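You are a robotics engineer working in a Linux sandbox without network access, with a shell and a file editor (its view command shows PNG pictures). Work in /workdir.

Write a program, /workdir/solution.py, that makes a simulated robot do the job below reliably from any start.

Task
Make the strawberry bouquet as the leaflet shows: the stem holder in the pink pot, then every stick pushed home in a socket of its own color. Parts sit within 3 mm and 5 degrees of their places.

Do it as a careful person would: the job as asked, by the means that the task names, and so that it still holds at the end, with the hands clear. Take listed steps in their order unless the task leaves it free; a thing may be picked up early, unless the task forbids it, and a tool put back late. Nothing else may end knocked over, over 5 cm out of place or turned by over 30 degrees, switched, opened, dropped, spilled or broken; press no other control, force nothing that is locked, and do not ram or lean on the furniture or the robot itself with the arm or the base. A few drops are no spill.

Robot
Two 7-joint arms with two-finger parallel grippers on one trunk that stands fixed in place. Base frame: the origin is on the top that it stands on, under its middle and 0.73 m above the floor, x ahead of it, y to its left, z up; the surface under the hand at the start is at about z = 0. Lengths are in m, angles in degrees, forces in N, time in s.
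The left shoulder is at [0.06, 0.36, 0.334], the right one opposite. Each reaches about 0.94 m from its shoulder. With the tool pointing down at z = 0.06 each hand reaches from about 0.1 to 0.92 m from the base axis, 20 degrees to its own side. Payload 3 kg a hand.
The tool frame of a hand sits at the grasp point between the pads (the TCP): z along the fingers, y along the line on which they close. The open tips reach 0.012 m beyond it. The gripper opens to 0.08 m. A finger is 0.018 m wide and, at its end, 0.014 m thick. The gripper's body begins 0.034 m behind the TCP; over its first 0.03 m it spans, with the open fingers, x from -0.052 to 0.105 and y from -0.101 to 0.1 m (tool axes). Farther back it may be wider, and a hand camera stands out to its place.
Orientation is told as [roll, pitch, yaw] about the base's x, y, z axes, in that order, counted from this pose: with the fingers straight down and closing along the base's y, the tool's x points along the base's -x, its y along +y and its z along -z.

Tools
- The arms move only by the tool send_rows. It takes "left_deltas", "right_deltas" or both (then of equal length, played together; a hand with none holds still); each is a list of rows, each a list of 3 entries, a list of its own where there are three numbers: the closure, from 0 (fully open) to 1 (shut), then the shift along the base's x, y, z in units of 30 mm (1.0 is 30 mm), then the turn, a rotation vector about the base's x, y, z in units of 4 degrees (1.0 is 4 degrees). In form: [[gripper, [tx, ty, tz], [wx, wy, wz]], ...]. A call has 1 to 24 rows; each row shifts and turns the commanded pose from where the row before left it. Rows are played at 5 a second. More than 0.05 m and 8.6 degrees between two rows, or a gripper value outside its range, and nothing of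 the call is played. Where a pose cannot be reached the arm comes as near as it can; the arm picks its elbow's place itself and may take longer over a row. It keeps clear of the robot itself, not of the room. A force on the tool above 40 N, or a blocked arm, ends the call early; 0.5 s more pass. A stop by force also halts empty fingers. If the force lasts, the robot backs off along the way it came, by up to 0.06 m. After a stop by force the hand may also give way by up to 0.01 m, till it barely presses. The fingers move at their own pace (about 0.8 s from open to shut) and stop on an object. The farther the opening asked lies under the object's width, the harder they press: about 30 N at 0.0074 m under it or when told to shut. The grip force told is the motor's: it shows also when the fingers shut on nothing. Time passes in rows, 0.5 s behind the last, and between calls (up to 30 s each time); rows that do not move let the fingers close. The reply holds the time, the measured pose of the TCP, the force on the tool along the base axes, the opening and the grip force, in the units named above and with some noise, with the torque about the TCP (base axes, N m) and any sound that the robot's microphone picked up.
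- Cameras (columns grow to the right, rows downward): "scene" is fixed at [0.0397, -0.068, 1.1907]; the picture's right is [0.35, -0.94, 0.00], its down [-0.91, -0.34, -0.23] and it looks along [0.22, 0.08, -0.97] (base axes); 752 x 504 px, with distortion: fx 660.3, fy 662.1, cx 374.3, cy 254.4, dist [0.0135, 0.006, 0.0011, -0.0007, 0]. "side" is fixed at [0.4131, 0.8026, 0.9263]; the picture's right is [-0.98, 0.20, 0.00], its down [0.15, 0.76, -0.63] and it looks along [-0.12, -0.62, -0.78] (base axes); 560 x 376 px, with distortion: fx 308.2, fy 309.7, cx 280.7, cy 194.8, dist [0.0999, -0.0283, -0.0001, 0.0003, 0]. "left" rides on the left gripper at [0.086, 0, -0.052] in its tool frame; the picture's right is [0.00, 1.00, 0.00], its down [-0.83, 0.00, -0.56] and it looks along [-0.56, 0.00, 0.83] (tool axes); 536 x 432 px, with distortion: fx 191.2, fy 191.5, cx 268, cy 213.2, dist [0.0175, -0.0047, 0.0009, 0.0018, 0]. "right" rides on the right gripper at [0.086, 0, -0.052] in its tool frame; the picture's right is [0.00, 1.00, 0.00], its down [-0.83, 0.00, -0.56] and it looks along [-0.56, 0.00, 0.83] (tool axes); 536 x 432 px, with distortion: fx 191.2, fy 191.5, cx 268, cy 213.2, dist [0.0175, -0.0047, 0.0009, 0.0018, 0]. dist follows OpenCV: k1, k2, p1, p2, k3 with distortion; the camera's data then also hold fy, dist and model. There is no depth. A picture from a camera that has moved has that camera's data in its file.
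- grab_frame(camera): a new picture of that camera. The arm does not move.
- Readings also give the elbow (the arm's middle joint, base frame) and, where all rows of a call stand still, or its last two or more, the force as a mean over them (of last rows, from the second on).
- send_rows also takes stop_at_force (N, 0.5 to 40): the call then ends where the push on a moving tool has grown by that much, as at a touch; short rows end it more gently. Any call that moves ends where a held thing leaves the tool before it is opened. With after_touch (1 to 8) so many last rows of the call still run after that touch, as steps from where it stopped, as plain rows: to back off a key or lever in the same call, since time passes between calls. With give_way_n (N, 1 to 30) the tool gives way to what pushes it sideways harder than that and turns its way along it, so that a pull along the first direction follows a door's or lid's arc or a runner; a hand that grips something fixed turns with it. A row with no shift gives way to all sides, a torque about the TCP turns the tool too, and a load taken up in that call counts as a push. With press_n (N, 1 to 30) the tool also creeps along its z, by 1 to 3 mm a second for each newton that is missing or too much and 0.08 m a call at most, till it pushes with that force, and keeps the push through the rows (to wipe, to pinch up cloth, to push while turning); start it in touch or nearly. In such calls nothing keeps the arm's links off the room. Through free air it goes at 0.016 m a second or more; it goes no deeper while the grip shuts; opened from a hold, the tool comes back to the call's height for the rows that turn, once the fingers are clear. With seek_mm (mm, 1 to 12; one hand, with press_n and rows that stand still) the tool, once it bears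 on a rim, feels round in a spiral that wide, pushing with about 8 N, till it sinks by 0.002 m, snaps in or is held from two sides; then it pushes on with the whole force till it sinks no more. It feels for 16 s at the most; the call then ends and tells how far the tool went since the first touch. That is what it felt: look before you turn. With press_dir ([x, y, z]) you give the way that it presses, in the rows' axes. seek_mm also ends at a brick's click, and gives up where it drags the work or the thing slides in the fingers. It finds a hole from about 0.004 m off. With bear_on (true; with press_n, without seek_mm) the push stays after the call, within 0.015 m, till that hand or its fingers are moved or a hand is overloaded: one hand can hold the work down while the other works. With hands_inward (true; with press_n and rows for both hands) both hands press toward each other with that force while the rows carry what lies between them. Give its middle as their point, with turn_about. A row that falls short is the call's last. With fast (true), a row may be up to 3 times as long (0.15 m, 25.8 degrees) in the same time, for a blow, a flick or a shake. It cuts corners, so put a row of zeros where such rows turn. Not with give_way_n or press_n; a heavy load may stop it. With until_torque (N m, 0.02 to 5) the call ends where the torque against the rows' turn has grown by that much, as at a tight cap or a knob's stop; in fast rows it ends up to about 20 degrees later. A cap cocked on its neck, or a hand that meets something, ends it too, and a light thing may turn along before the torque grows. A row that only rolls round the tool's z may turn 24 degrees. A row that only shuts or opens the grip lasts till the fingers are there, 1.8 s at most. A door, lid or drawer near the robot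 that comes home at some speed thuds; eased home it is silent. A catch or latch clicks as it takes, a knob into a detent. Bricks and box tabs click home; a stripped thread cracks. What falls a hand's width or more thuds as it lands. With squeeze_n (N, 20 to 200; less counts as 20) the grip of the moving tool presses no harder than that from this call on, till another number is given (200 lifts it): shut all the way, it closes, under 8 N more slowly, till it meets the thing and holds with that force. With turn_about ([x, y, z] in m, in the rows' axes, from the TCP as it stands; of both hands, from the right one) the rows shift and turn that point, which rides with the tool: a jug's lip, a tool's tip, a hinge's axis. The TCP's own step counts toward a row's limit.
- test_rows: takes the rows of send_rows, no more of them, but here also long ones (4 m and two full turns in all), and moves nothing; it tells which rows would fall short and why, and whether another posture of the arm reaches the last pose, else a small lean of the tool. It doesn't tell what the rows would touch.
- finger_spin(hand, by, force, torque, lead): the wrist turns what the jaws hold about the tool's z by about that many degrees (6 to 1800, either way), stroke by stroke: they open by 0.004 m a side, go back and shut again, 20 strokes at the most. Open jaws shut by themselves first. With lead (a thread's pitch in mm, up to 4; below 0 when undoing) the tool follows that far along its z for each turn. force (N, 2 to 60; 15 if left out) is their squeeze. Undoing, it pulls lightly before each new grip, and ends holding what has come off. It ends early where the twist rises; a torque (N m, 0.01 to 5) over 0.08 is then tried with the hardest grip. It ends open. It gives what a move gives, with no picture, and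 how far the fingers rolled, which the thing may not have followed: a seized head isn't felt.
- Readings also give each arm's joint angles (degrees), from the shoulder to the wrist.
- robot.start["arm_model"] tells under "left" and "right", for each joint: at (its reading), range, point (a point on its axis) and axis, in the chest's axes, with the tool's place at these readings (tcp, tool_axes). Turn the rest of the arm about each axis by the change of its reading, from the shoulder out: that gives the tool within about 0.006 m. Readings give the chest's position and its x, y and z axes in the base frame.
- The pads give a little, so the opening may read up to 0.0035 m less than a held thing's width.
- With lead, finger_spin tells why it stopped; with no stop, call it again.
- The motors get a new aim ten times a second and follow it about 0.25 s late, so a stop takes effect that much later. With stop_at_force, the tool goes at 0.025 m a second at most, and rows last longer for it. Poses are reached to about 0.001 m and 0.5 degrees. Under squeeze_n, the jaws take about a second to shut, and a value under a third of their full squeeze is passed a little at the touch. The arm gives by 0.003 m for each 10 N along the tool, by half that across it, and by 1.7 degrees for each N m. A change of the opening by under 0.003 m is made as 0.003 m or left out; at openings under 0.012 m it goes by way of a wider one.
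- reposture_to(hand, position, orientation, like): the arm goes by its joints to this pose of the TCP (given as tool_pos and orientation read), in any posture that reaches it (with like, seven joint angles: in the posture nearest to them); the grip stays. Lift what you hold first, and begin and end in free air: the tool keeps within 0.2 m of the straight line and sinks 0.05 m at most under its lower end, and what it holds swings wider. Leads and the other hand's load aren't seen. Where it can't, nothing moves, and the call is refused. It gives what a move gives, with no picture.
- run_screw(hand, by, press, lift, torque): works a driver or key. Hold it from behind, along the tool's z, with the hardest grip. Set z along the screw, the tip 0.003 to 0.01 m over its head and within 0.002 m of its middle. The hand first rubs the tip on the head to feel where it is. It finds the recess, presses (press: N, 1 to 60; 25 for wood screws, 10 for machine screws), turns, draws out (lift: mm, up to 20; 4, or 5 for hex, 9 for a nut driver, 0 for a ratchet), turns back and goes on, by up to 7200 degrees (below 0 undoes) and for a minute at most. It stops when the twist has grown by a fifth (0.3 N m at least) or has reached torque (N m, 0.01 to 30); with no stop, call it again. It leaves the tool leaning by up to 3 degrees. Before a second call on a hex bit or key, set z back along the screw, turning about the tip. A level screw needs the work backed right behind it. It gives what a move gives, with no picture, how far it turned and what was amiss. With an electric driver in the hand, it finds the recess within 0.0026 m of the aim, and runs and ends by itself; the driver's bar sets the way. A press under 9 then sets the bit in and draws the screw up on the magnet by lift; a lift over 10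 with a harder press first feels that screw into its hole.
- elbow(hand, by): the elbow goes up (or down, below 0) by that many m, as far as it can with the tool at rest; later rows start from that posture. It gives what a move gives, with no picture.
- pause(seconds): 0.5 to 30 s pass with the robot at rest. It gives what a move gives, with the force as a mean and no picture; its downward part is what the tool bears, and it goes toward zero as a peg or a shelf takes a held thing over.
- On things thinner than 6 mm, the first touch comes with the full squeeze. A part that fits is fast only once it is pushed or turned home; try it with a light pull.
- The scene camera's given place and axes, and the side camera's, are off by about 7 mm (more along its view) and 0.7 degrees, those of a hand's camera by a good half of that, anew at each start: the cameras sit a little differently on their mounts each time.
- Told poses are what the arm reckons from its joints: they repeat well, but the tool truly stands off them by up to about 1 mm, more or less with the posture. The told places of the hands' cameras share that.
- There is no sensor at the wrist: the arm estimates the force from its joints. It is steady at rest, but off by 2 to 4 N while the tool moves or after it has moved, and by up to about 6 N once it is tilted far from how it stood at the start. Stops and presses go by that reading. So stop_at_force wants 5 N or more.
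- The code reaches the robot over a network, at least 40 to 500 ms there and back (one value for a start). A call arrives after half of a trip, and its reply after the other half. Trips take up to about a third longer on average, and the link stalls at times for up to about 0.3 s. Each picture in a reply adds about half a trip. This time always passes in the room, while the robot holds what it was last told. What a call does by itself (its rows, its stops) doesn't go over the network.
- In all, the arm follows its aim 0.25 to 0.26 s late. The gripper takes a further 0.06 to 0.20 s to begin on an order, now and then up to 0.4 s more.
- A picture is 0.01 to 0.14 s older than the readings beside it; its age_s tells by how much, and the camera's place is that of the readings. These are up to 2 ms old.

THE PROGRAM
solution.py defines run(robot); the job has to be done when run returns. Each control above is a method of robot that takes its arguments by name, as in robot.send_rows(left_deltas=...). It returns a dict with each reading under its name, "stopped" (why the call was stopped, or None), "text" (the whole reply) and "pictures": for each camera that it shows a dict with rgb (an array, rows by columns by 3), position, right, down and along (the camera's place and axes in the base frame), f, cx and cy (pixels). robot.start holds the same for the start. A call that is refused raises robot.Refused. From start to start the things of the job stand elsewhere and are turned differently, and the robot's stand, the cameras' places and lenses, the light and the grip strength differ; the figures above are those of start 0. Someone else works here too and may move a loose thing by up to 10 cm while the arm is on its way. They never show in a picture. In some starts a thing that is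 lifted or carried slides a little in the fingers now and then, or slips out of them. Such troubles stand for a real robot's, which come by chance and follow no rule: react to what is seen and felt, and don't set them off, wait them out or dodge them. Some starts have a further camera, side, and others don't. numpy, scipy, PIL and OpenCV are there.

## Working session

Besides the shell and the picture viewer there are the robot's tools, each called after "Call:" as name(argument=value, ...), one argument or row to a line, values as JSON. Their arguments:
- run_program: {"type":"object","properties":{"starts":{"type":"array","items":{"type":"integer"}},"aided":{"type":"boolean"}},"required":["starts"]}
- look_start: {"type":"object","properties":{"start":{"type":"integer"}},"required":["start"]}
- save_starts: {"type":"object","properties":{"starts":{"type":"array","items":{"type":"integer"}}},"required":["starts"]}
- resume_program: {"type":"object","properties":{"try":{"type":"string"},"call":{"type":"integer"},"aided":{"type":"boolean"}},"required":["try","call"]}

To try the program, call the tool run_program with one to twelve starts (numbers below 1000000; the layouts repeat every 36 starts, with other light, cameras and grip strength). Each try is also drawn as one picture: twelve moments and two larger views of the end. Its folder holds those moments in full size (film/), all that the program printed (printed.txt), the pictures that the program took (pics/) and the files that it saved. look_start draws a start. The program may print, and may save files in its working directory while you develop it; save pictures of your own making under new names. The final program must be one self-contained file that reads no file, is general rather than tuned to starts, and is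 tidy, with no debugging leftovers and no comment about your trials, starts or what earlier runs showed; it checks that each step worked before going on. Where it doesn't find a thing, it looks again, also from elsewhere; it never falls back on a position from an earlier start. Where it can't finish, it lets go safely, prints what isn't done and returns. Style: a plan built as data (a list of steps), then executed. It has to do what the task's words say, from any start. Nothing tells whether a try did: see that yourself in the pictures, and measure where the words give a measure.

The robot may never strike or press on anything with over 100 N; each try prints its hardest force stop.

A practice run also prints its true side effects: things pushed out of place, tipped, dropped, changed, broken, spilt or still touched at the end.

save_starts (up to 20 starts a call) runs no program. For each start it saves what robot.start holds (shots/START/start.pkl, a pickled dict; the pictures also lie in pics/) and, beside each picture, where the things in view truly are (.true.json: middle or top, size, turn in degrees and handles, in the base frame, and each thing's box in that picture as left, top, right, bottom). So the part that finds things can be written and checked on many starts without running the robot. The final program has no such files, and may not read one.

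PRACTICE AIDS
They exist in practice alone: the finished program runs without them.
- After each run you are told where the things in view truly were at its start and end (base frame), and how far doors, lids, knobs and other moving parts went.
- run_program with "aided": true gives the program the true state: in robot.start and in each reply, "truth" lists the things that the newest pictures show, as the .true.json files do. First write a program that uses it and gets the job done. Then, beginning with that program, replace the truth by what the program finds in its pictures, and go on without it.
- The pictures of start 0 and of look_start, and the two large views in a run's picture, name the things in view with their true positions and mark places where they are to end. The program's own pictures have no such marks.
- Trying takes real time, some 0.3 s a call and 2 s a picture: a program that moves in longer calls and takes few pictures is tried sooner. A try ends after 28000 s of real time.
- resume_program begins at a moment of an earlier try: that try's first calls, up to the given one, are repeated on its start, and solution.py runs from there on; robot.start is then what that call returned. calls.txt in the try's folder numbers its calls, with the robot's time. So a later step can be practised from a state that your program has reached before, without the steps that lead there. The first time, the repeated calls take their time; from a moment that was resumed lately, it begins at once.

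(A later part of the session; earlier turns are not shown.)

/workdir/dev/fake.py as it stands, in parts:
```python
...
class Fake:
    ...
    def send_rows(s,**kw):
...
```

Call:
resume_program(
  try="018_start65",
  call=747,
)

```text
start 65: the program ran to its end; ended at 1440 s after 4 calls; force stops 0; side effects: posy pink0 broken; posy pink0 is still touched; picture: runs/020_start65/film.png
truly, at the start (base frame, m): pink pot middle [0.313, -0.056, 0.038], turned -106.0 degrees; stem holder middle [0.449, 0.11, 0.028], turned -90.0 degrees; gold strawberry skewer middle [0.329, -0.29, 0.077], turned 121.0 degrees; white strawberry skewer middle [0.24, -0.187, 0.022], turned 136.0 degrees; white strawberry skewer middle [0.27, -0.291, 0.077], turned 18.0 degrees; white strawberry skewer middle [0.272, -0.351, 0.077], turned -60.0 degrees; white strawberry skewer middle [0.33, -0.229, 0.077], turned 124.0 degrees; pink strawberry skewer middle [0.321, 0.28, 0.056], turned 136.0 degrees; pink strawberry skewer middle [0.482, 0.193, 0.023], turned -94.0 degrees; pink strawberry skewer middle [0.27, 0.211, 0.063], turned 148.0 degrees; pink strawberry skewer middle [0.272, 0.149, 0.063], turned -6.0 degrees; pink strawberry skewer middle [0.594, 0.358, 0.022], turned -70.0 degrees; pink strawberry skewer middle [0.33, 0.269, 0.063], turned -129.0 degrees; pink strawberry skewer middle [0.331, 0.212, 0.063], turned -80.0 degrees; pink strawberry skewer middle [0.218, 0.081, 0.023], turned -121.0 degrees; chocolate heart pick middle [0.22, -0.293, 0.006], turned -173.0 degrees
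truly, at the end (base frame, m): pink pot middle [0.313, -0.056, 0.038], turned -106.0 degrees; stem holder middle [0.313, -0.055, 0.078], turned 143.0 degrees; gold strawberry skewer middle [0.316, -0.054, 0.15], turned 47.0 degrees; white strawberry skewer middle [0.308, -0.014, 0.124], turned -110.0 degrees; white strawberry skewer middle [0.319, -0.096, 0.124], turned -110.0 degrees; white strawberry skewer middle [0.354, -0.05, 0.124], turned -75.0 degrees; white strawberry skewer middle [0.272, -0.061, 0.124], turned -13.0 degrees; pink strawberry skewer middle [0.349, -0.019, 0.3], turned -144.0 degrees; pink strawberry skewer middle [0.482, 0.193, 0.023], turned -94.0 degrees; pink strawberry skewer middle [0.381, -0.073, 0.106], turned 103.0 degrees; pink strawberry skewer middle [0.295, -0.123, 0.106], turned -32.0 degrees; pink strawberry skewer middle [0.351, -0.12, 0.111], turned -51.0 degrees; pink strawberry skewer middle [0.245, -0.037, 0.106], turned -8.0 degrees; pink strawberry skewer middle [0.253, -0.091, 0.106], turned 117.0 degrees; pink strawberry skewer middle [0.218, 0.081, 0.023], turned -121.0 degrees; chocolate heart pick middle [0.266, -0.019, 0.129], turned 55.0 degrees
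{'left_force': [2.4, -2.9, 2.1], 'left_mean force': [1.51, -2.66, 1.92], 'left_moment': [0.45, -0.22, 0.12], 'left_opening': 0.031, 'left_grip_force': 16.0, 'right_force': [-1.6, 1.1, -1.1], 'right_mean force': [-0.84, 0.65, -1.18], 'right_moment': [0.1, -0.06, 0.13], 'right_opening': 0.0024, 'right_grip_force': 41.4}
{'left_force': [1.1, -2.4, 1.6], 'left_mean force': [1.07, -2.38, 1.6], 'left_moment': [0.36, -0.17, 0.08], 'left_opening': 0.0305, 'left_grip_force': 23.5, 'right_force': [0.6, 0.6, -1.2], 'right_mean force': [0.6, 0.61, -1.26], 'right_moment': [0.07, -0.01, 0.04], 'right_opening': 0.0185, 'right_grip_force': 0.1}
```

```bash
cd /workdir; cat > solution.py <<'EOF'
def run(robot):
    Z=[0,0,0]
    r=robot.send_rows(left_deltas=[[1,Z,Z]],squeeze_n=20)
    print({k:r[k] for k in r if k.endswith(('p_force','opening'))})
EOF
```

```text
(no output)
```

Call:
resume_program(
  try="018_start65",
  call=747,
)

```text
start 65: the program ran to its end; ended at 1436 s after 1 calls; force stops 0; side effects: posy pink0 broken; posy pink0 is still touched; picture: runs/021_start65/film.png
truly, at the start (base frame, m): pink pot middle [0.313, -0.056, 0.038], turned -106.0 degrees; stem holder middle [0.449, 0.11, 0.028], turned -90.0 degrees; gold strawberry skewer middle [0.329, -0.29, 0.077], turned 121.0 degrees; white strawberry skewer middle [0.24, -0.187, 0.022], turned 136.0 degrees; white strawberry skewer middle [0.27, -0.291, 0.077], turned 18.0 degrees; white strawberry skewer middle [0.272, -0.351, 0.077], turned -60.0 degrees; white strawberry skewer middle [0.33, -0.229, 0.077], turned 124.0 degrees; pink strawberry skewer middle [0.321, 0.28, 0.056], turned 136.0 degrees; pink strawberry skewer middle [0.482, 0.193, 0.023], turned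 -94.0 degrees; pink strawberry skewer middle [0.27, 0.211, 0.063], turned 148.0 degrees; pink strawberry skewer middle [0.272, 0.149, 0.063], turned -6.0 degrees; pink strawberry skewer middle [0.594, 0.358, 0.022], turned -70.0 degrees; pink strawberry skewer middle [0.33, 0.269, 0.063], turned -129.0 degrees; pink strawberry skewer middle [0.331, 0.212, 0.063], turned -80.0 degrees; pink strawberry skewer middle [0.218, 0.081, 0.023], turned -121.0 degrees; chocolate heart pick middle [0.22, -0.293, 0.006], turned -173.0 degrees
truly, at the end (base frame, m): pink pot middle [0.313, -0.056, 0.038], turned -106.0 degrees; stem holder middle [0.313, -0.055, 0.078], turned 143.0 degrees; gold strawberry skewer middle [0.316, -0.054, 0.15], turned 47.0 degrees; white strawberry skewer middle [0.308, -0.014, 0.124], turned -110.0 degrees; white strawberry skewer middle [0.319, -0.096, 0.124], turned -110.0 degrees; white strawberry skewer middle [0.354, -0.05, 0.124], turned -75.0 degrees; white strawberry skewer middle [0.272, -0.061, 0.124], turned -13.0 degrees; pink strawberry skewer middle [0.35, -0.019, 0.3], turned -144.0 degrees; pink strawberry skewer middle [0.482, 0.193, 0.023], turned -94.0 degrees; pink strawberry skewer middle [0.381, -0.073, 0.106], turned 103.0 degrees; pink strawberry skewer middle [0.295, -0.123, 0.106], turned -32.0 degrees; pink strawberry skewer middle [0.351, -0.12, 0.111], turned -51.0 degrees; pink strawberry skewer middle [0.245, -0.037, 0.106], turned -8.0 degrees; pink strawberry skewer middle [0.253, -0.091, 0.106], turned 117.0 degrees; pink strawberry skewer middle [0.218, 0.081, 0.023], turned -121.0 degrees; chocolate heart pick middle [0.266, -0.019, 0.129], turned 55.0 degrees
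{'left_opening': 0.031, 'left_grip_force': 16.0, 'right_opening': 0.0024, 'right_grip_force': 41.4}
```

```bash
cd /workdir; cat > solution.py <<'EOF'
import numpy as np
from scipy.spatial.transform import Rotation
def run(robot):
    Z=[0,0,0]
    y=(Rotation.from_euler('xyz',robot.start['left_orientation'],degrees=True).as_matrix()@np.diag([-1,1,-1.]))[:,1]
    y=y*np.sign(y[0])
    def say(r): print(y.round(2),r['left_opening'],r['left_grip_force'],round(np.array(r['left_force'])@y,1),round(np.array(r['right_force'])@y,1))
    say(robot.send_rows(left_deltas=[[1-.051/.08,(y*.0025/.03).tolist(),Z]]))
    say(robot.send_rows(left_deltas=[[1,Z,Z]],squeeze_n=20))
    robot.send_rows(right_deltas=[[0.77,Z,Z]],squeeze_n=200)
    robot.send_rows(left_deltas=[[1,Z,Z]],squeeze_n=200)
    say(robot.pause(seconds=1))
EOF
```

```text
(no output)
```

Call:
resume_program(
  try="018_start65",
  call=747,
)

```text
start 65: the program ran to its end; ended at 1441 s after 5 calls; force stops 0; side effects: posy pink0 broken; posy pink0 is still touched; picture: runs/022_start65/film.png
truly, at the start (base frame, m): pink pot middle [0.313, -0.056, 0.038], turned -106.0 degrees; stem holder middle [0.449, 0.11, 0.028], turned -90.0 degrees; gold strawberry skewer middle [0.329, -0.29, 0.077], turned 121.0 degrees; white strawberry skewer middle [0.24, -0.187, 0.022], turned 136.0 degrees; white strawberry skewer middle [0.27, -0.291, 0.077], turned 18.0 degrees; white strawberry skewer middle [0.272, -0.351, 0.077], turned -60.0 degrees; white strawberry skewer middle [0.33, -0.229, 0.077], turned 124.0 degrees; pink strawberry skewer middle [0.321, 0.28, 0.056], turned 136.0 degrees; pink strawberry skewer middle [0.482, 0.193, 0.023], turned -94.0 degrees; pink strawberry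 skewer middle [0.27, 0.211, 0.063], turned 148.0 degrees; pink strawberry skewer middle [0.272, 0.149, 0.063], turned -6.0 degrees; pink strawberry skewer middle [0.594, 0.358, 0.022], turned -70.0 degrees; pink strawberry skewer middle [0.33, 0.269, 0.063], turned -129.0 degrees; pink strawberry skewer middle [0.331, 0.212, 0.063], turned -80.0 degrees; pink strawberry skewer middle [0.218, 0.081, 0.023], turned -121.0 degrees; chocolate heart pick middle [0.22, -0.293, 0.006], turned -173.0 degrees
truly, at the end (base frame, m): pink pot middle [0.313, -0.056, 0.038], turned -106.0 degrees; stem holder middle [0.313, -0.055, 0.078], turned 143.0 degrees; gold strawberry skewer middle [0.316, -0.054, 0.15], turned 47.0 degrees; white strawberry skewer middle [0.308, -0.014, 0.124], turned -110.0 degrees; white strawberry skewer middle [0.319, -0.096, 0.124], turned -110.0 degrees; white strawberry skewer middle [0.354, -0.05, 0.124], turned -75.0 degrees; white strawberry skewer middle [0.272, -0.061, 0.124], turned -13.0 degrees; pink strawberry skewer middle [0.352, -0.02, 0.299], turned -145.0 degrees; pink strawberry skewer middle [0.482, 0.193, 0.023], turned -94.0 degrees; pink strawberry skewer middle [0.381, -0.073, 0.106], turned 103.0 degrees; pink strawberry skewer middle [0.295, -0.123, 0.106], turned -32.0 degrees; pink strawberry skewer middle [0.351, -0.12, 0.111], turned -51.0 degrees; pink strawberry skewer middle [0.245, -0.037, 0.106], turned -8.0 degrees; pink strawberry skewer middle [0.253, -0.091, 0.106], turned 117.0 degrees; pink strawberry skewer middle [0.218, 0.081, 0.023], turned -121.0 degrees; chocolate heart pick middle [0.266, -0.019, 0.129], turned 55.0 degrees
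[ 0.95 -0.05 -0.3 ] 0.0514 0.0 0.2 0.8
[ 0.95 -0.05 -0.3 ] 0.0307 18.9 -0.6 1.7
[ 0.95 -0.05 -0.3 ] 0.03 38.8 0.6 0.1
```

```bash
cd /workdir; sed -i 's/y\*.0025/y*.0018/; s/\[\[1,Z,Z\]\],squeeze_n=200)/[[1,Z,Z]],squeeze_n=33)/' solution.py; grep -n "0018\|=33" solution.py
```

```text
8:    say(robot.send_rows(left_deltas=[[1-.051/.08,(y*.0018/.03).tolist(),Z]]))
11:    robot.send_rows(left_deltas=[[1,Z,Z]],squeeze_n=33)
```

Call:
resume_program(
  try="018_start65",
  call=747,
)

```text
start 65: the program ran to its end; ended at 1441 s after 5 calls; force stops 0; side effects: posy pink0 broken; posy pink0 is still touched; picture: runs/023_start65/film.png
truly, at the start (base frame, m): pink pot middle [0.313, -0.056, 0.038], turned -106.0 degrees; stem holder middle [0.449, 0.11, 0.028], turned -90.0 degrees; gold strawberry skewer middle [0.329, -0.29, 0.077], turned 121.0 degrees; white strawberry skewer middle [0.24, -0.187, 0.022], turned 136.0 degrees; white strawberry skewer middle [0.27, -0.291, 0.077], turned 18.0 degrees; white strawberry skewer middle [0.272, -0.351, 0.077], turned -60.0 degrees; white strawberry skewer middle [0.33, -0.229, 0.077], turned 124.0 degrees; pink strawberry skewer middle [0.321, 0.28, 0.056], turned 136.0 degrees; pink strawberry skewer middle [0.482, 0.193, 0.023], turned -94.0 degrees; pink strawberry skewer middle [0.27, 0.211, 0.063], turned 148.0 degrees; pink strawberry skewer middle [0.272, 0.149, 0.063], turned -6.0 degrees; pink strawberry skewer middle [0.594, 0.358, 0.022], turned -70.0 degrees; pink strawberry skewer middle [0.33, 0.269, 0.063], turned -129.0 degrees; pink strawberry skewer middle [0.331, 0.212, 0.063], turned -80.0 degrees; pink strawberry skewer middle [0.218, 0.081, 0.023], turned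 -121.0 degrees; chocolate heart pick middle [0.22, -0.293, 0.006], turned -173.0 degrees
truly, at the end (base frame, m): pink pot middle [0.313, -0.056, 0.038], turned -106.0 degrees; stem holder middle [0.313, -0.055, 0.078], turned 143.0 degrees; gold strawberry skewer middle [0.316, -0.054, 0.15], turned 47.0 degrees; white strawberry skewer middle [0.308, -0.014, 0.124], turned -110.0 degrees; white strawberry skewer middle [0.319, -0.096, 0.124], turned -110.0 degrees; white strawberry skewer middle [0.354, -0.05, 0.124], turned -75.0 degrees; white strawberry skewer middle [0.272, -0.061, 0.124], turned -13.0 degrees; pink strawberry skewer middle [0.352, -0.02, 0.299], turned -144.0 degrees; pink strawberry skewer middle [0.482, 0.193, 0.023], turned -94.0 degrees; pink strawberry skewer middle [0.381, -0.073, 0.106], turned 103.0 degrees; pink strawberry skewer middle [0.295, -0.123, 0.106], turned -32.0 degrees; pink strawberry skewer middle [0.351, -0.12, 0.111], turned -51.0 degrees; pink strawberry skewer middle [0.245, -0.037, 0.106], turned -8.0 degrees; pink strawberry skewer middle [0.253, -0.091, 0.106], turned 117.0 degrees; pink strawberry skewer middle [0.218, 0.081, 0.023], turned -121.0 degrees; chocolate heart pick middle [0.266, -0.019, 0.129], turned 55.0 degrees
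[ 0.95 -0.05 -0.3 ] 0.0514 0.0 -0.2 0.8
[ 0.95 -0.05 -0.3 ] 0.0312 16.1 0.2 0.5
[ 0.95 -0.05 -0.3 ] 0.0302 31.2 0.1 0.3
```

```bash
cd /workdir; sed -i 's/squeeze_n=33)/squeeze_n=27)/' solution.py
```

```text
(no output)
```

Call:
resume_program(
  try="018_start65",
  call=747,
)

```text
start 65: the program ran to its end; ended at 1441 s after 5 calls; force stops 0; side effects: posy pink0 broken; posy pink0 is still touched; picture: runs/024_start65/film.png
truly, at the start (base frame, m): pink pot middle [0.313, -0.056, 0.038], turned -106.0 degrees; stem holder middle [0.449, 0.11, 0.028], turned -90.0 degrees; gold strawberry skewer middle [0.329, -0.29, 0.077], turned 121.0 degrees; white strawberry skewer middle [0.24, -0.187, 0.022], turned 136.0 degrees; white strawberry skewer middle [0.27, -0.291, 0.077], turned 18.0 degrees; white strawberry skewer middle [0.272, -0.351, 0.077], turned -60.0 degrees; white strawberry skewer middle [0.33, -0.229, 0.077], turned 124.0 degrees; pink strawberry skewer middle [0.321, 0.28, 0.056], turned 136.0 degrees; pink strawberry skewer middle [0.482, 0.193, 0.023], turned -94.0 degrees; pink strawberry skewer middle [0.27, 0.211, 0.063], turned 148.0 degrees; pink strawberry skewer middle [0.272, 0.149, 0.063], turned -6.0 degrees; pink strawberry skewer middle [0.594, 0.358, 0.022], turned -70.0 degrees; pink strawberry skewer middle [0.33, 0.269, 0.063], turned -129.0 degrees; pink strawberry skewer middle [0.331, 0.212, 0.063], turned -80.0 degrees; pink strawberry skewer middle [0.218, 0.081, 0.023], turned -121.0 degrees; chocolate heart pick middle [0.22, -0.293, 0.006], turned -173.0 degrees
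truly, at the end (base frame, m): pink pot middle [0.313, -0.056, 0.038], turned -106.0 degrees; stem holder middle [0.313, -0.055, 0.078], turned 143.0 degrees; gold strawberry skewer middle [0.316, -0.054, 0.15], turned 47.0 degrees; white strawberry skewer middle [0.308, -0.014, 0.124], turned -110.0 degrees; white strawberry skewer middle [0.319, -0.096, 0.124], turned -110.0 degrees; white strawberry skewer middle [0.354, -0.05, 0.124], turned -75.0 degrees; white strawberry skewer middle [0.272, -0.061, 0.124], turned -13.0 degrees; pink strawberry skewer middle [0.352, -0.02, 0.299], turned -144.0 degrees; pink strawberry skewer middle [0.482, 0.193, 0.023], turned -94.0 degrees; pink strawberry skewer middle [0.381, -0.073, 0.106], turned 103.0 degrees; pink strawberry skewer middle [0.295, -0.123, 0.106], turned -32.0 degrees; pink strawberry skewer middle [0.351, -0.12, 0.111], turned -51.0 degrees; pink strawberry skewer middle [0.245, -0.037, 0.106], turned -8.0 degrees; pink strawberry skewer middle [0.253, -0.091, 0.106], turned 117.0 degrees; pink strawberry skewer middle [0.218, 0.081, 0.023], turned -121.0 degrees; chocolate heart pick middle [0.266, -0.019, 0.129], turned 55.0 degrees
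[ 0.95 -0.05 -0.3 ] 0.0514 0.0 -0.2 0.8
[ 0.95 -0.05 -0.3 ] 0.0312 16.1 0.2 0.5
[ 0.95 -0.05 -0.3 ] 0.0305 23.8 0.1 0.3
```

```bash
cd /workdir; sed -i 's/squeeze_n=27)/squeeze_n=20)/' solution.py
```

```text
(no output)
```

Call:
resume_program(
  try="018_start65",
  call=747,
)

```text
start 65: the program ran to its end; ended at 1440 s after 5 calls; force stops 0; side effects: posy pink0 broken; posy pink0 is still touched; picture: runs/025_start65/film.png
truly, at the start (base frame, m): pink pot middle [0.313, -0.056, 0.038], turned -106.0 degrees; stem holder middle [0.449, 0.11, 0.028], turned -90.0 degrees; gold strawberry skewer middle [0.329, -0.29, 0.077], turned 121.0 degrees; white strawberry skewer middle [0.24, -0.187, 0.022], turned 136.0 degrees; white strawberry skewer middle [0.27, -0.291, 0.077], turned 18.0 degrees; white strawberry skewer middle [0.272, -0.351, 0.077], turned -60.0 degrees; white strawberry skewer middle [0.33, -0.229, 0.077], turned 124.0 degrees; pink strawberry skewer middle [0.321, 0.28, 0.056], turned 136.0 degrees; pink strawberry skewer middle [0.482, 0.193, 0.023], turned -94.0 degrees; pink strawberry skewer middle [0.27, 0.211, 0.063], turned 148.0 degrees; pink strawberry skewer middle [0.272, 0.149, 0.063], turned -6.0 degrees; pink strawberry skewer middle [0.594, 0.358, 0.022], turned -70.0 degrees; pink strawberry skewer middle [0.33, 0.269, 0.063], turned -129.0 degrees; pink strawberry skewer middle [0.331, 0.212, 0.063], turned -80.0 degrees; pink strawberry skewer middle [0.218, 0.081, 0.023], turned -121.0 degrees; chocolate heart pick middle [0.22, -0.293, 0.006], turned -173.0 degrees
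truly, at the end (base frame, m): pink pot middle [0.313, -0.056, 0.038], turned -106.0 degrees; stem holder middle [0.313, -0.055, 0.078], turned 143.0 degrees; gold strawberry skewer middle [0.316, -0.054, 0.15], turned 47.0 degrees; white strawberry skewer middle [0.308, -0.014, 0.124], turned -110.0 degrees; white strawberry skewer middle [0.319, -0.096, 0.124], turned -110.0 degrees; white strawberry skewer middle [0.354, -0.05, 0.124], turned -75.0 degrees; white strawberry skewer middle [0.272, -0.061, 0.124], turned -13.0 degrees; pink strawberry skewer middle [0.351, -0.019, 0.3], turned -144.0 degrees; pink strawberry skewer middle [0.482, 0.193, 0.023], turned -94.0 degrees; pink strawberry skewer middle [0.381, -0.073, 0.106], turned 103.0 degrees; pink strawberry skewer middle [0.295, -0.123, 0.106], turned -32.0 degrees; pink strawberry skewer middle [0.351, -0.12, 0.111], turned -51.0 degrees; pink strawberry skewer middle [0.245, -0.037, 0.106], turned -8.0 degrees; pink strawberry skewer middle [0.253, -0.091, 0.106], turned 117.0 degrees; pink strawberry skewer middle [0.218, 0.081, 0.023], turned -121.0 degrees; chocolate heart pick middle [0.266, -0.019, 0.129], turned 55.0 degrees
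[ 0.95 -0.05 -0.3 ] 0.0514 0.0 -0.2 0.8
[ 0.95 -0.05 -0.3 ] 0.031 16.0 0.2 0.5
[ 0.95 -0.05 -0.3 ] 0.0307 18.5 0.1 0.3
```

```bash
cd /workdir; ls; wc -l src/*; cat solution.py | head -50; ls runs | tail -20
```

```text
__pycache__
backup
base_ex.py
build.sh
data
dev
ex1.py
ex2.py
ex3.py
ex_common.py
fit1.py
fit2.py
kin.py
lib0.py
mont.py
pics
rect.py
runs
shots
solution.py
src
start0
v
   157 src/a_geom.py
   172 src/b_arm.py
   186 src/c_things.py
   328 src/d_view.py
   263 src/e_find.py
   227 src/f_motion.py
   192 src/g_work.py
   471 src/h_plan.py
   387 src/i_job.py
  2383 total
import numpy as np
from scipy.spatial.transform import Rotation
def run(robot):
    Z=[0,0,0]
    y=(Rotation.from_euler('xyz',robot.start['left_orientation'],degrees=True).as_matrix()@np.diag([-1,1,-1.]))[:,1]
    y=y*np.sign(y[0])
    def say(r): print(y.round(2),r['left_opening'],r['left_grip_force'],round(np.array(r['left_force'])@y,1),round(np.array(r['right_force'])@y,1))
    say(robot.send_rows(left_deltas=[[1-.051/.08,(y*.0018/.03).tolist(),Z]]))
    say(robot.send_rows(left_deltas=[[1,Z,Z]],squeeze_n=20))
    robot.send_rows(right_deltas=[[0.77,Z,Z]],squeeze_n=200)
    robot.send_rows(left_deltas=[[1,Z,Z]],squeeze_n=20)
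    say(robot.pause(seconds=1))
015_start3
015_start6
016_start0
016_start3
016_start6
017_start37
017_start38
017_start40
017_start41
018_start61
018_start62
018_start64
018_start65
019_start65
020_start65
021_start65
022_start65
023_start65
024_start65
025_start65
```

```bash
cd /workdir; cat src/i_job.py
```

```text
# ---------------------------------------------------------------------------- doing things

TOUCH = 7  # N
CLOSE_LOOK = 25 * MM  # how far from a tight grasp a second picture is taken
HOVER = 5 * MM  # height of a stick's tip over its socket for the last picture
OVERSHOOT = 7 * MM  # how far beyond its place a thing is aimed, so that a touch ends the move
FEELERS = (0, 2 * MM, -2 * MM)  # where the tip is tried, toward the camera and away from it


def squared_up(thing, grasp):
    """The thing's frame in the tool's, once the pads have drawn it to their middle and laid it flat against them."""
    short, aside = grasp.settings[4:6]
    middle, turn = place(thing.frame @ grasp.tool, np.array([[0, -aside, short]]))[0], np.eye(3)
    if thing.kind and not grasp.on_head:
        turn = turn_onto(thing.axis, across(thing.axis, EY))
    elif thing.kind and thing.kind.flat and abs(thing.frame[1, 1]) > 0.7:
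        turn = turn_onto(thing.frame[:3, 1], EY * thing.frame[1, 1])
    return pose(across(middle, EY), turn) @ pose(-middle) @ thing.frame


class Job(Workplace):
    """The handling of the things; each action checks its outcome and raises Setback if it failed."""

    def __init__(self, robot):
        super().__init__(robot)
        self.shunned = []  # tool poses that did not work
        self.pot_drawn = False

    @property
    def planner(self):
        return Planner(self.table, self.hands, self.shunned)

    @property
    def loaded(self):
        return next((hand for hand in self.hands.values() if hand.held), None)

    def go_to_start(self, way, posture=None):
        try:
            self.travel(way.hand, way.posture if posture is None else posture)
        except Setback:
            self.shunned.append(way.tool)
            raise

    @contextmanager
    def taking(self, way, posture=None):
        """Goes to the start of the way.  After a setback the hand comes back there, and the way is shunned."""
        self.go_to_start(way, posture)
        start = way.hand.tool
        try:
            yield
        except Setback as setback:
            if not isinstance(setback, Slide):
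                self.shunned.append(way.tool)
            way.hand.move(start, step=0.01, stop_at_force=20)
            raise

    def ease(self, hand, goal, force=TOUCH):
        """A straight move that ends at a touch.  Returns how far from the goal it ended."""
        stopped = hand.move(goal, step=5 * MM, stop_at_force=force)
        if stopped and "force" not in stopped:
            raise held_up(hand, stopped)
        return norm(hand.tool[:3, 3] - goal[:3, 3]) if stopped else 0.0

    def back_off(self, hand):
        """Out along the way in, and on for as long again where there is room."""
        shift = -hand.tool[:3, 2] * BACK_OFF
        twice = self.farther(hand, hand.posture, shift, 2) is not None
        hand.move(shifted(hand.tool, shift * (1 + twice)), step=0.01, stop_at_force=20)

    def farther(self, hand, posture, shift, times=1):
        """The posture after so many straight moves, if the last leads into more open room; else None."""
        trail = hand.arm.follow(posture, shifted(hand.arm.tool(posture), shift * times))
        if trail is not None:
            gaps = self.clearance(hand).free(trail[len(trail) * (times - 1) // times:])
            if gaps.min() >= min(gaps[0] - MM, 8 * MM):
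                return trail[-1]
        return None

    def release(self, hand, play):
        hand.held = None
        hand.grip(hand.opening + 2 * MM + 2 * play)

    def go_in(self, way, seen):
        """Brings the open fingers round the thing by sight.  Returns its frame in the tool's."""
        hand, grasp, thing = way.hand, way.grasp, way.thing
        for distance in (CLOSE_LOOK, 0) if grasp.cost > 2 else (0,):
            if seen is None:
                raise Setback("a thing is not where it was seen")
            if not way.suits(seen):
                raise Setback("a thing has moved")
            short = self.ease(hand, backed(shifted(way.tool, way.shift_for(seen)), distance))
            if short > 3 * MM:
                raise Setback(f"the {hand.name} hand met something on its way in")
            if short:
                hand.move(backed(hand.tool, 0.7 * MM))
            if distance:
                seen = self.spot(thing, self.look(hand), [seen.frame]) or seen
        return invert(hand.tool) @ seen.frame

    def shut(self, way):
        """Shuts the fingers, and tells if they stop at the thing's width."""
        hand, grasp, on_head = way.hand, way.grasp, way.thing.kind and way.grasp.on_head
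        hand.grip(0, 20 if on_head else 200)
        return max(grasp.width - 6 * MM, EMPTY) < hand.opening < grasp.width + (8 if on_head else 3) * MM

    def pick(self, way):
        hand, thing = way.hand, way.thing
        self.park(self.other(hand))
        if self.clearance(hand).hand(hand.tool[None], hand.opening, shut_to=0)[0][0] < 3 * MM:
            self.park(hand)
        hand.grip(min(hand.opening, way.grasp.opening))
        with self.taking(way):
            hand.grip(way.grasp.opening)
            frame = self.go_in(way, self.spot(thing, self.look(hand)))
            if not self.shut(way):
                hand.grip(way.grasp.opening)
                raise Setback(f"the {hand.name} hand did not get hold")
            hand.take(thing, squared_up(thing.at(frame), way.grasp))
            self.table.remove(thing)
            start = hand.tool
            for shift in way.exit:
                if self.ease(hand, shifted(start, shift), 15) > 0.02:
                    self.ease(hand, start)
                    self.release(hand, 4 * MM)
                    raise Setback("a thing is caught where it lies")

    def hand_over(self, giver, going_on):
        ways = self.planner.hand_over(giver, going_on)
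        if ways is None:
            raise Detour("the hands find no way to meet")
        (give, take), taker, held = ways, self.other(giver), giver.held
        self.park(taker)
        self.go_to_start(give)
        taker.grip(take.grasp.opening)
        with self.taking(take):
            view = self.look(taker, without=giver)
            take.thing = giver.load
            turns = [giver.tool @ pose(axes=spin(1, turn)) @ held.frame for turn in np.arange(-30, 31, 5) * DEG]
            seen = self.spot(take.thing, view, jostled(take.thing.frame) + turns)
            if seen is None:
                raise Detour("the stick cannot be made out between the hands")
            if not take.suits(seen):
                seen = held.at(seen.frame)
                fit([seen], [view, self.look(giver, without=giver)], (10, 6, 3, 2), freedom=3)
                held.frame = invert(giver.tool) @ seen.frame
                raise Slide("the stick has turned in the fingers")
            frame = self.go_in(take, seen)
            giver.held = None  # the taker may draw the stick out of the giver's fingers
            if not self.shut(take) and (giver.opening > EMPTY or taker.opening < EMPTY):
                giver.held = held
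                taker.grip(take.grasp.opening)
                raise Setback(f"the {taker.name} hand did not get hold")
        taker.take(held, squared_up(held.at(frame), take.grasp))
        self.release(giver, RELEASE)
        giver.move(backed(giver.tool), stop_at_force=20)
        self.park(giver)

    def take_aim(self, way, far):
        """Looks from over the socket.  Returns the holder as seen from here, and the tool pose that puts the stick home."""
        hand = way.hand
        view = self.look(hand)
        if self.has_slid(hand, view, by_tip=far):
            raise Slide("the stick has slid in the fingers")
        holder = self.spot_in_pot(view)
        home, tool = home_in(holder, way.socket), way.tool if far else hand.tool
        tilt = np.cross((tool @ hand.held.frame)[:3, 2], home[:3, 2]) * far
        axes = Rotation.from_rotvec(tilt).as_matrix() @ (tool @ hand.held.frame)[:3, :3]
        length = EZ * hand.held.kind.length
        return holder, pose(place(home, -length[None])[0], axes) @ pose(length) @ invert(hand.held.frame)

    def insert(self, way):
        """Pushes the held stick home and lets go."""
        hand, table = way.hand, self.table
        out = table.home(way.socket)[:3, 2]
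        self.park(self.other(hand))
        with self.taking(way, self.farther(hand, way.posture, out * 0.03)):
            holder, target = self.take_aim(way, far=True)
            for feeler in FEELERS:
                if self.ease(hand, shifted(target, out * (SOCKET_DEPTH + HOVER))) > 3 * MM:
                    raise Setback("the stick met something on its way to the socket")
                holder, target = self.take_aim(way, far=False)
                aim = shifted(target, feeler * unit(across(target[:3, 0], out)))
                self.ease(hand, shifted(aim, out * (SOCKET_DEPTH + HOVER - 2 * MM)))
                short = self.ease(hand, shifted(aim, -out * OVERSHOOT))
                if 0 < short < OVERSHOOT + 4 * MM:
                    break
                hand.move(shifted(aim, out * (SOCKET_DEPTH + HOVER + 3 * MM)), step=0.01)
                if not short:
                    raise Detour("the stick finds no bottom")
            else:
                raise Detour("the stick does not find its socket")
        home = home_in(holder, way.socket)
        stick = Stick(hand.held.kind, pose(home[:3, 3], axes_from(out, hand.load.frame[:3, 0])), socket=way.socket)
        self.release(hand, 4 * MM)
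        table.sticks.append(stick)
        self.back_off(hand)
        if not self.stands(stick, self.look(hand)):
            stick.socket = None
            raise Setback("the stick is not seen standing in its socket")
        stick.frame = table.holder.frame @ invert(holder.frame) @ stick.frame

    def set_down(self, hand, target):
        """Lowers the held thing till it touches, lets go and backs off."""
        self.ease(hand, shifted(target, EZ * 0.02))
        self.ease(hand, shifted(target, -EZ * 5 * MM))
        if hand.tool[2, 3] - target[2, 3] > 5 * MM:
            raise Detour("something is in the way of setting down")
        frame, kind = hand.load.frame, hand.held.kind
        self.release(hand, 6 * MM)
        self.back_off(hand)
        if kind:
            self.table.sticks.append(Stick(kind, frame))
        else:
            self.table.holder = make_holder(frame)

    def draw_pot(self, hand, target, shift):
        """Sets the held holder into the pot, and on the way slides the pot with it."""
        above = shifted(target, EZ * 3 * MM)
        self.ease(hand, shifted(target, EZ * 0.03))
        if self.ease(hand, above) > 3 * MM:
            raise Setback("the holder does not go into the pot")
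        self.pot_drawn = True
        self.ease(hand, shifted(above, shift), 15)
        self.set_down(hand, shifted(target, across(hand.tool[:3, 3] - target[:3, 3], EZ) - unit(shift) * MM))

    def unload(self, hand):
        """Puts what the hand holds on a free spot, by way of the other hand where it must."""
        way = self.planner.lay_down(hand)
        if way is None and hand.held.kind:
            self.hand_over(hand, for_laying_down)
            way = self.planner.lay_down(self.other(hand))
        if way is None:
            raise Setback("there is no place to put a thing down")
        self.park(self.other(way.hand))
        with self.taking(way):
            self.set_down(way.hand, way.tool)
        self.survey()

    def deliver(self, hand):
        """Gets the held stick into a socket, changing hands where it must."""
        outlook = Outlook(self.planner, hand.held.kind)
        for _ in range(4):
            on_head, way = norm(hand.held.position) < 25 * MM, None
            limit = min(outlook.handing_on(hand, on_head) + 3, IMPOSSIBLE)
            if on_head and angle_between(-hand.held.axis, spin(1, 7 * DEG) @ EZ) < 45 * DEG:
                self.park(self.other(hand))
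                self.measure_hold(hand)
                way = self.planner.plant(hand, outlook.urgency)
            if cost_of(way) < limit:
                return self.insert(way)
            self.hand_over(hand, outlook.going_on)
            hand = self.other(hand)
        raise Detour("the stick cannot be brought to a socket")

    def clear_away(self, way):
        """Moves a stick out of the way."""
        self.pick(way)
        self.unload(way.hand)

    def fetch(self, wanted, going_on):
        """Picks up the one of wanted() that is most pressing, first clearing away what lies in the way."""
        for _ in range(4):
            if not wanted():
                raise Setback("the next thing is not in sight")
            way = self.planner.most_pressing(wanted(), going_on)
            if way:
                self.pick(way)
                return way.hand
            way = self.planner.blocker(wanted(), going_on)
            if way is None:
                break
            self.clear_away(way)
        raise Setback("the next thing is out of reach")

    # The steps of the plan.

    def seat_holder(self):
        if self.loaded and self.loaded.held.kind:
            self.unload(self.loaded)
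        hand = self.loaded or self.fetch(lambda: [self.table.holder], anyhow)
        shift = np.zeros(3) if self.pot_drawn else self.planner.pot_shift()
        way, table = self.planner.seat(hand, shift), self.table
        if way is None:
            self.unload(hand)
            raise Detour("the pot is out of this hand's reach")
        axes = (way.tool @ hand.held.frame)[:3, :3]
        self.park(self.other(hand))
        with self.taking(way):
            view = self.look(hand)
            held, own_view = self.refit_hold(hand, view, (7, 4, 2.5, 1.5))
            if evidence(held, own_view) > SEEN:
                hand.held.frame = held.frame
            pot = self.spot(table.pot, view)
            if pot is None or norm(pot.position - table.pot.position) > 0.01:
                raise Setback("the pot has moved")
            seat = pose(pot.position + EZ * HOLDER_SEAT, axes)
            if shift.any():
                self.draw_pot(hand, seat @ invert(hand.held.frame), shift)
                return self.survey()
            self.set_down(hand, seat @ invert(hand.held.frame))
        seen = self.spot(table.holder, self.look(hand), [seat])
        if seen is None or norm(seen.position - seat[:3, 3]) > 6 * MM:
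            raise Setback("the holder is not seen to sit in the pot")
        table.holder.frame = pose(table.pot.position + EZ * HOLDER_SEAT, axes_from(EZ, seen.frame[:3, 0]))

    def make_room(self, kind):
        """Moves away the sticks that the bouquet would fence in once it has this kind."""
        for _ in range(3):
            way = None if self.loaded else self.planner.fenced_in(kind)
            if way is None:
                return
            self.clear_away(way)

    def plant_stick(self, kind):
        if self.loaded and self.loaded.held.kind is not kind:
            self.unload(self.loaded)
        if not self.loaded:
            outlook = Outlook(self.planner, kind)
            if not outlook.possible:
                raise Setback(f"no socket for a {kind.name} can be reached")
            self.fetch(lambda: self.table.waiting(kind), outlook.going_on)
        self.deliver(self.loaded)

    def let_go(self):
        """Puts down whatever is still held, and takes both hands out of the way."""
        for _ in range(3):
            with suppress(Setback):
                if self.loaded:
                    self.unload(self.loaded)
                for hand in self.hands.values():
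                    self.park(hand)


# ---------------------------------------------------------------------------- the plan

@dataclass(frozen=True)
class Step:
    """One line of the plan; it is due until the bouquet has this many sticks of the kind."""
    action: str
    kind: Kind = None
    count: int = 0

    def due(self, table):
        if self.kind is None:
            return not table.seated
        return table.seated and table.planted(self.kind) < self.count

    def carry_out(self, job):
        getattr(job, self.action)(*[self.kind] * (self.kind is not None))


PLAN = [Step("seat_holder")] + [step for kind in KINDS for step in [Step("make_room", kind, 1)]
                                + [Step("plant_stick", kind, count + 1) for count in range(kind.count)]]
SURVEYS = 12
TRIES_A_STEP = 15


def work_through(job, tries):
    """Carries out the steps that are due.  Tells whether there was any."""
    busy = False
    for step in PLAN:
        while step.due(job.table) and tries[step] < TRIES_A_STEP:
            tries[step] += 1
            busy = True
            try:
                step.carry_out(job)
                break
            except Detour as detour:
                print(f"Another way is needed: {detour}.")
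    return busy


def run(robot):
    job, tries = Job(robot), dict.fromkeys(PLAN, 0)
    for _ in range(SURVEYS):
        try:
            job.survey()
            if not work_through(job, tries):
                break
        except Setback as setback:
            print(f"Setback: {setback}.")
    job.let_go()
    if not job.table.seated:
        print("Not done: the stem holder is not in the pot.")
    for kind in KINDS:
        if job.table.free_sockets(kind):
            print(f"Not done: {len(job.table.free_sockets(kind))} of the sockets for a {kind.name} are empty.")
```

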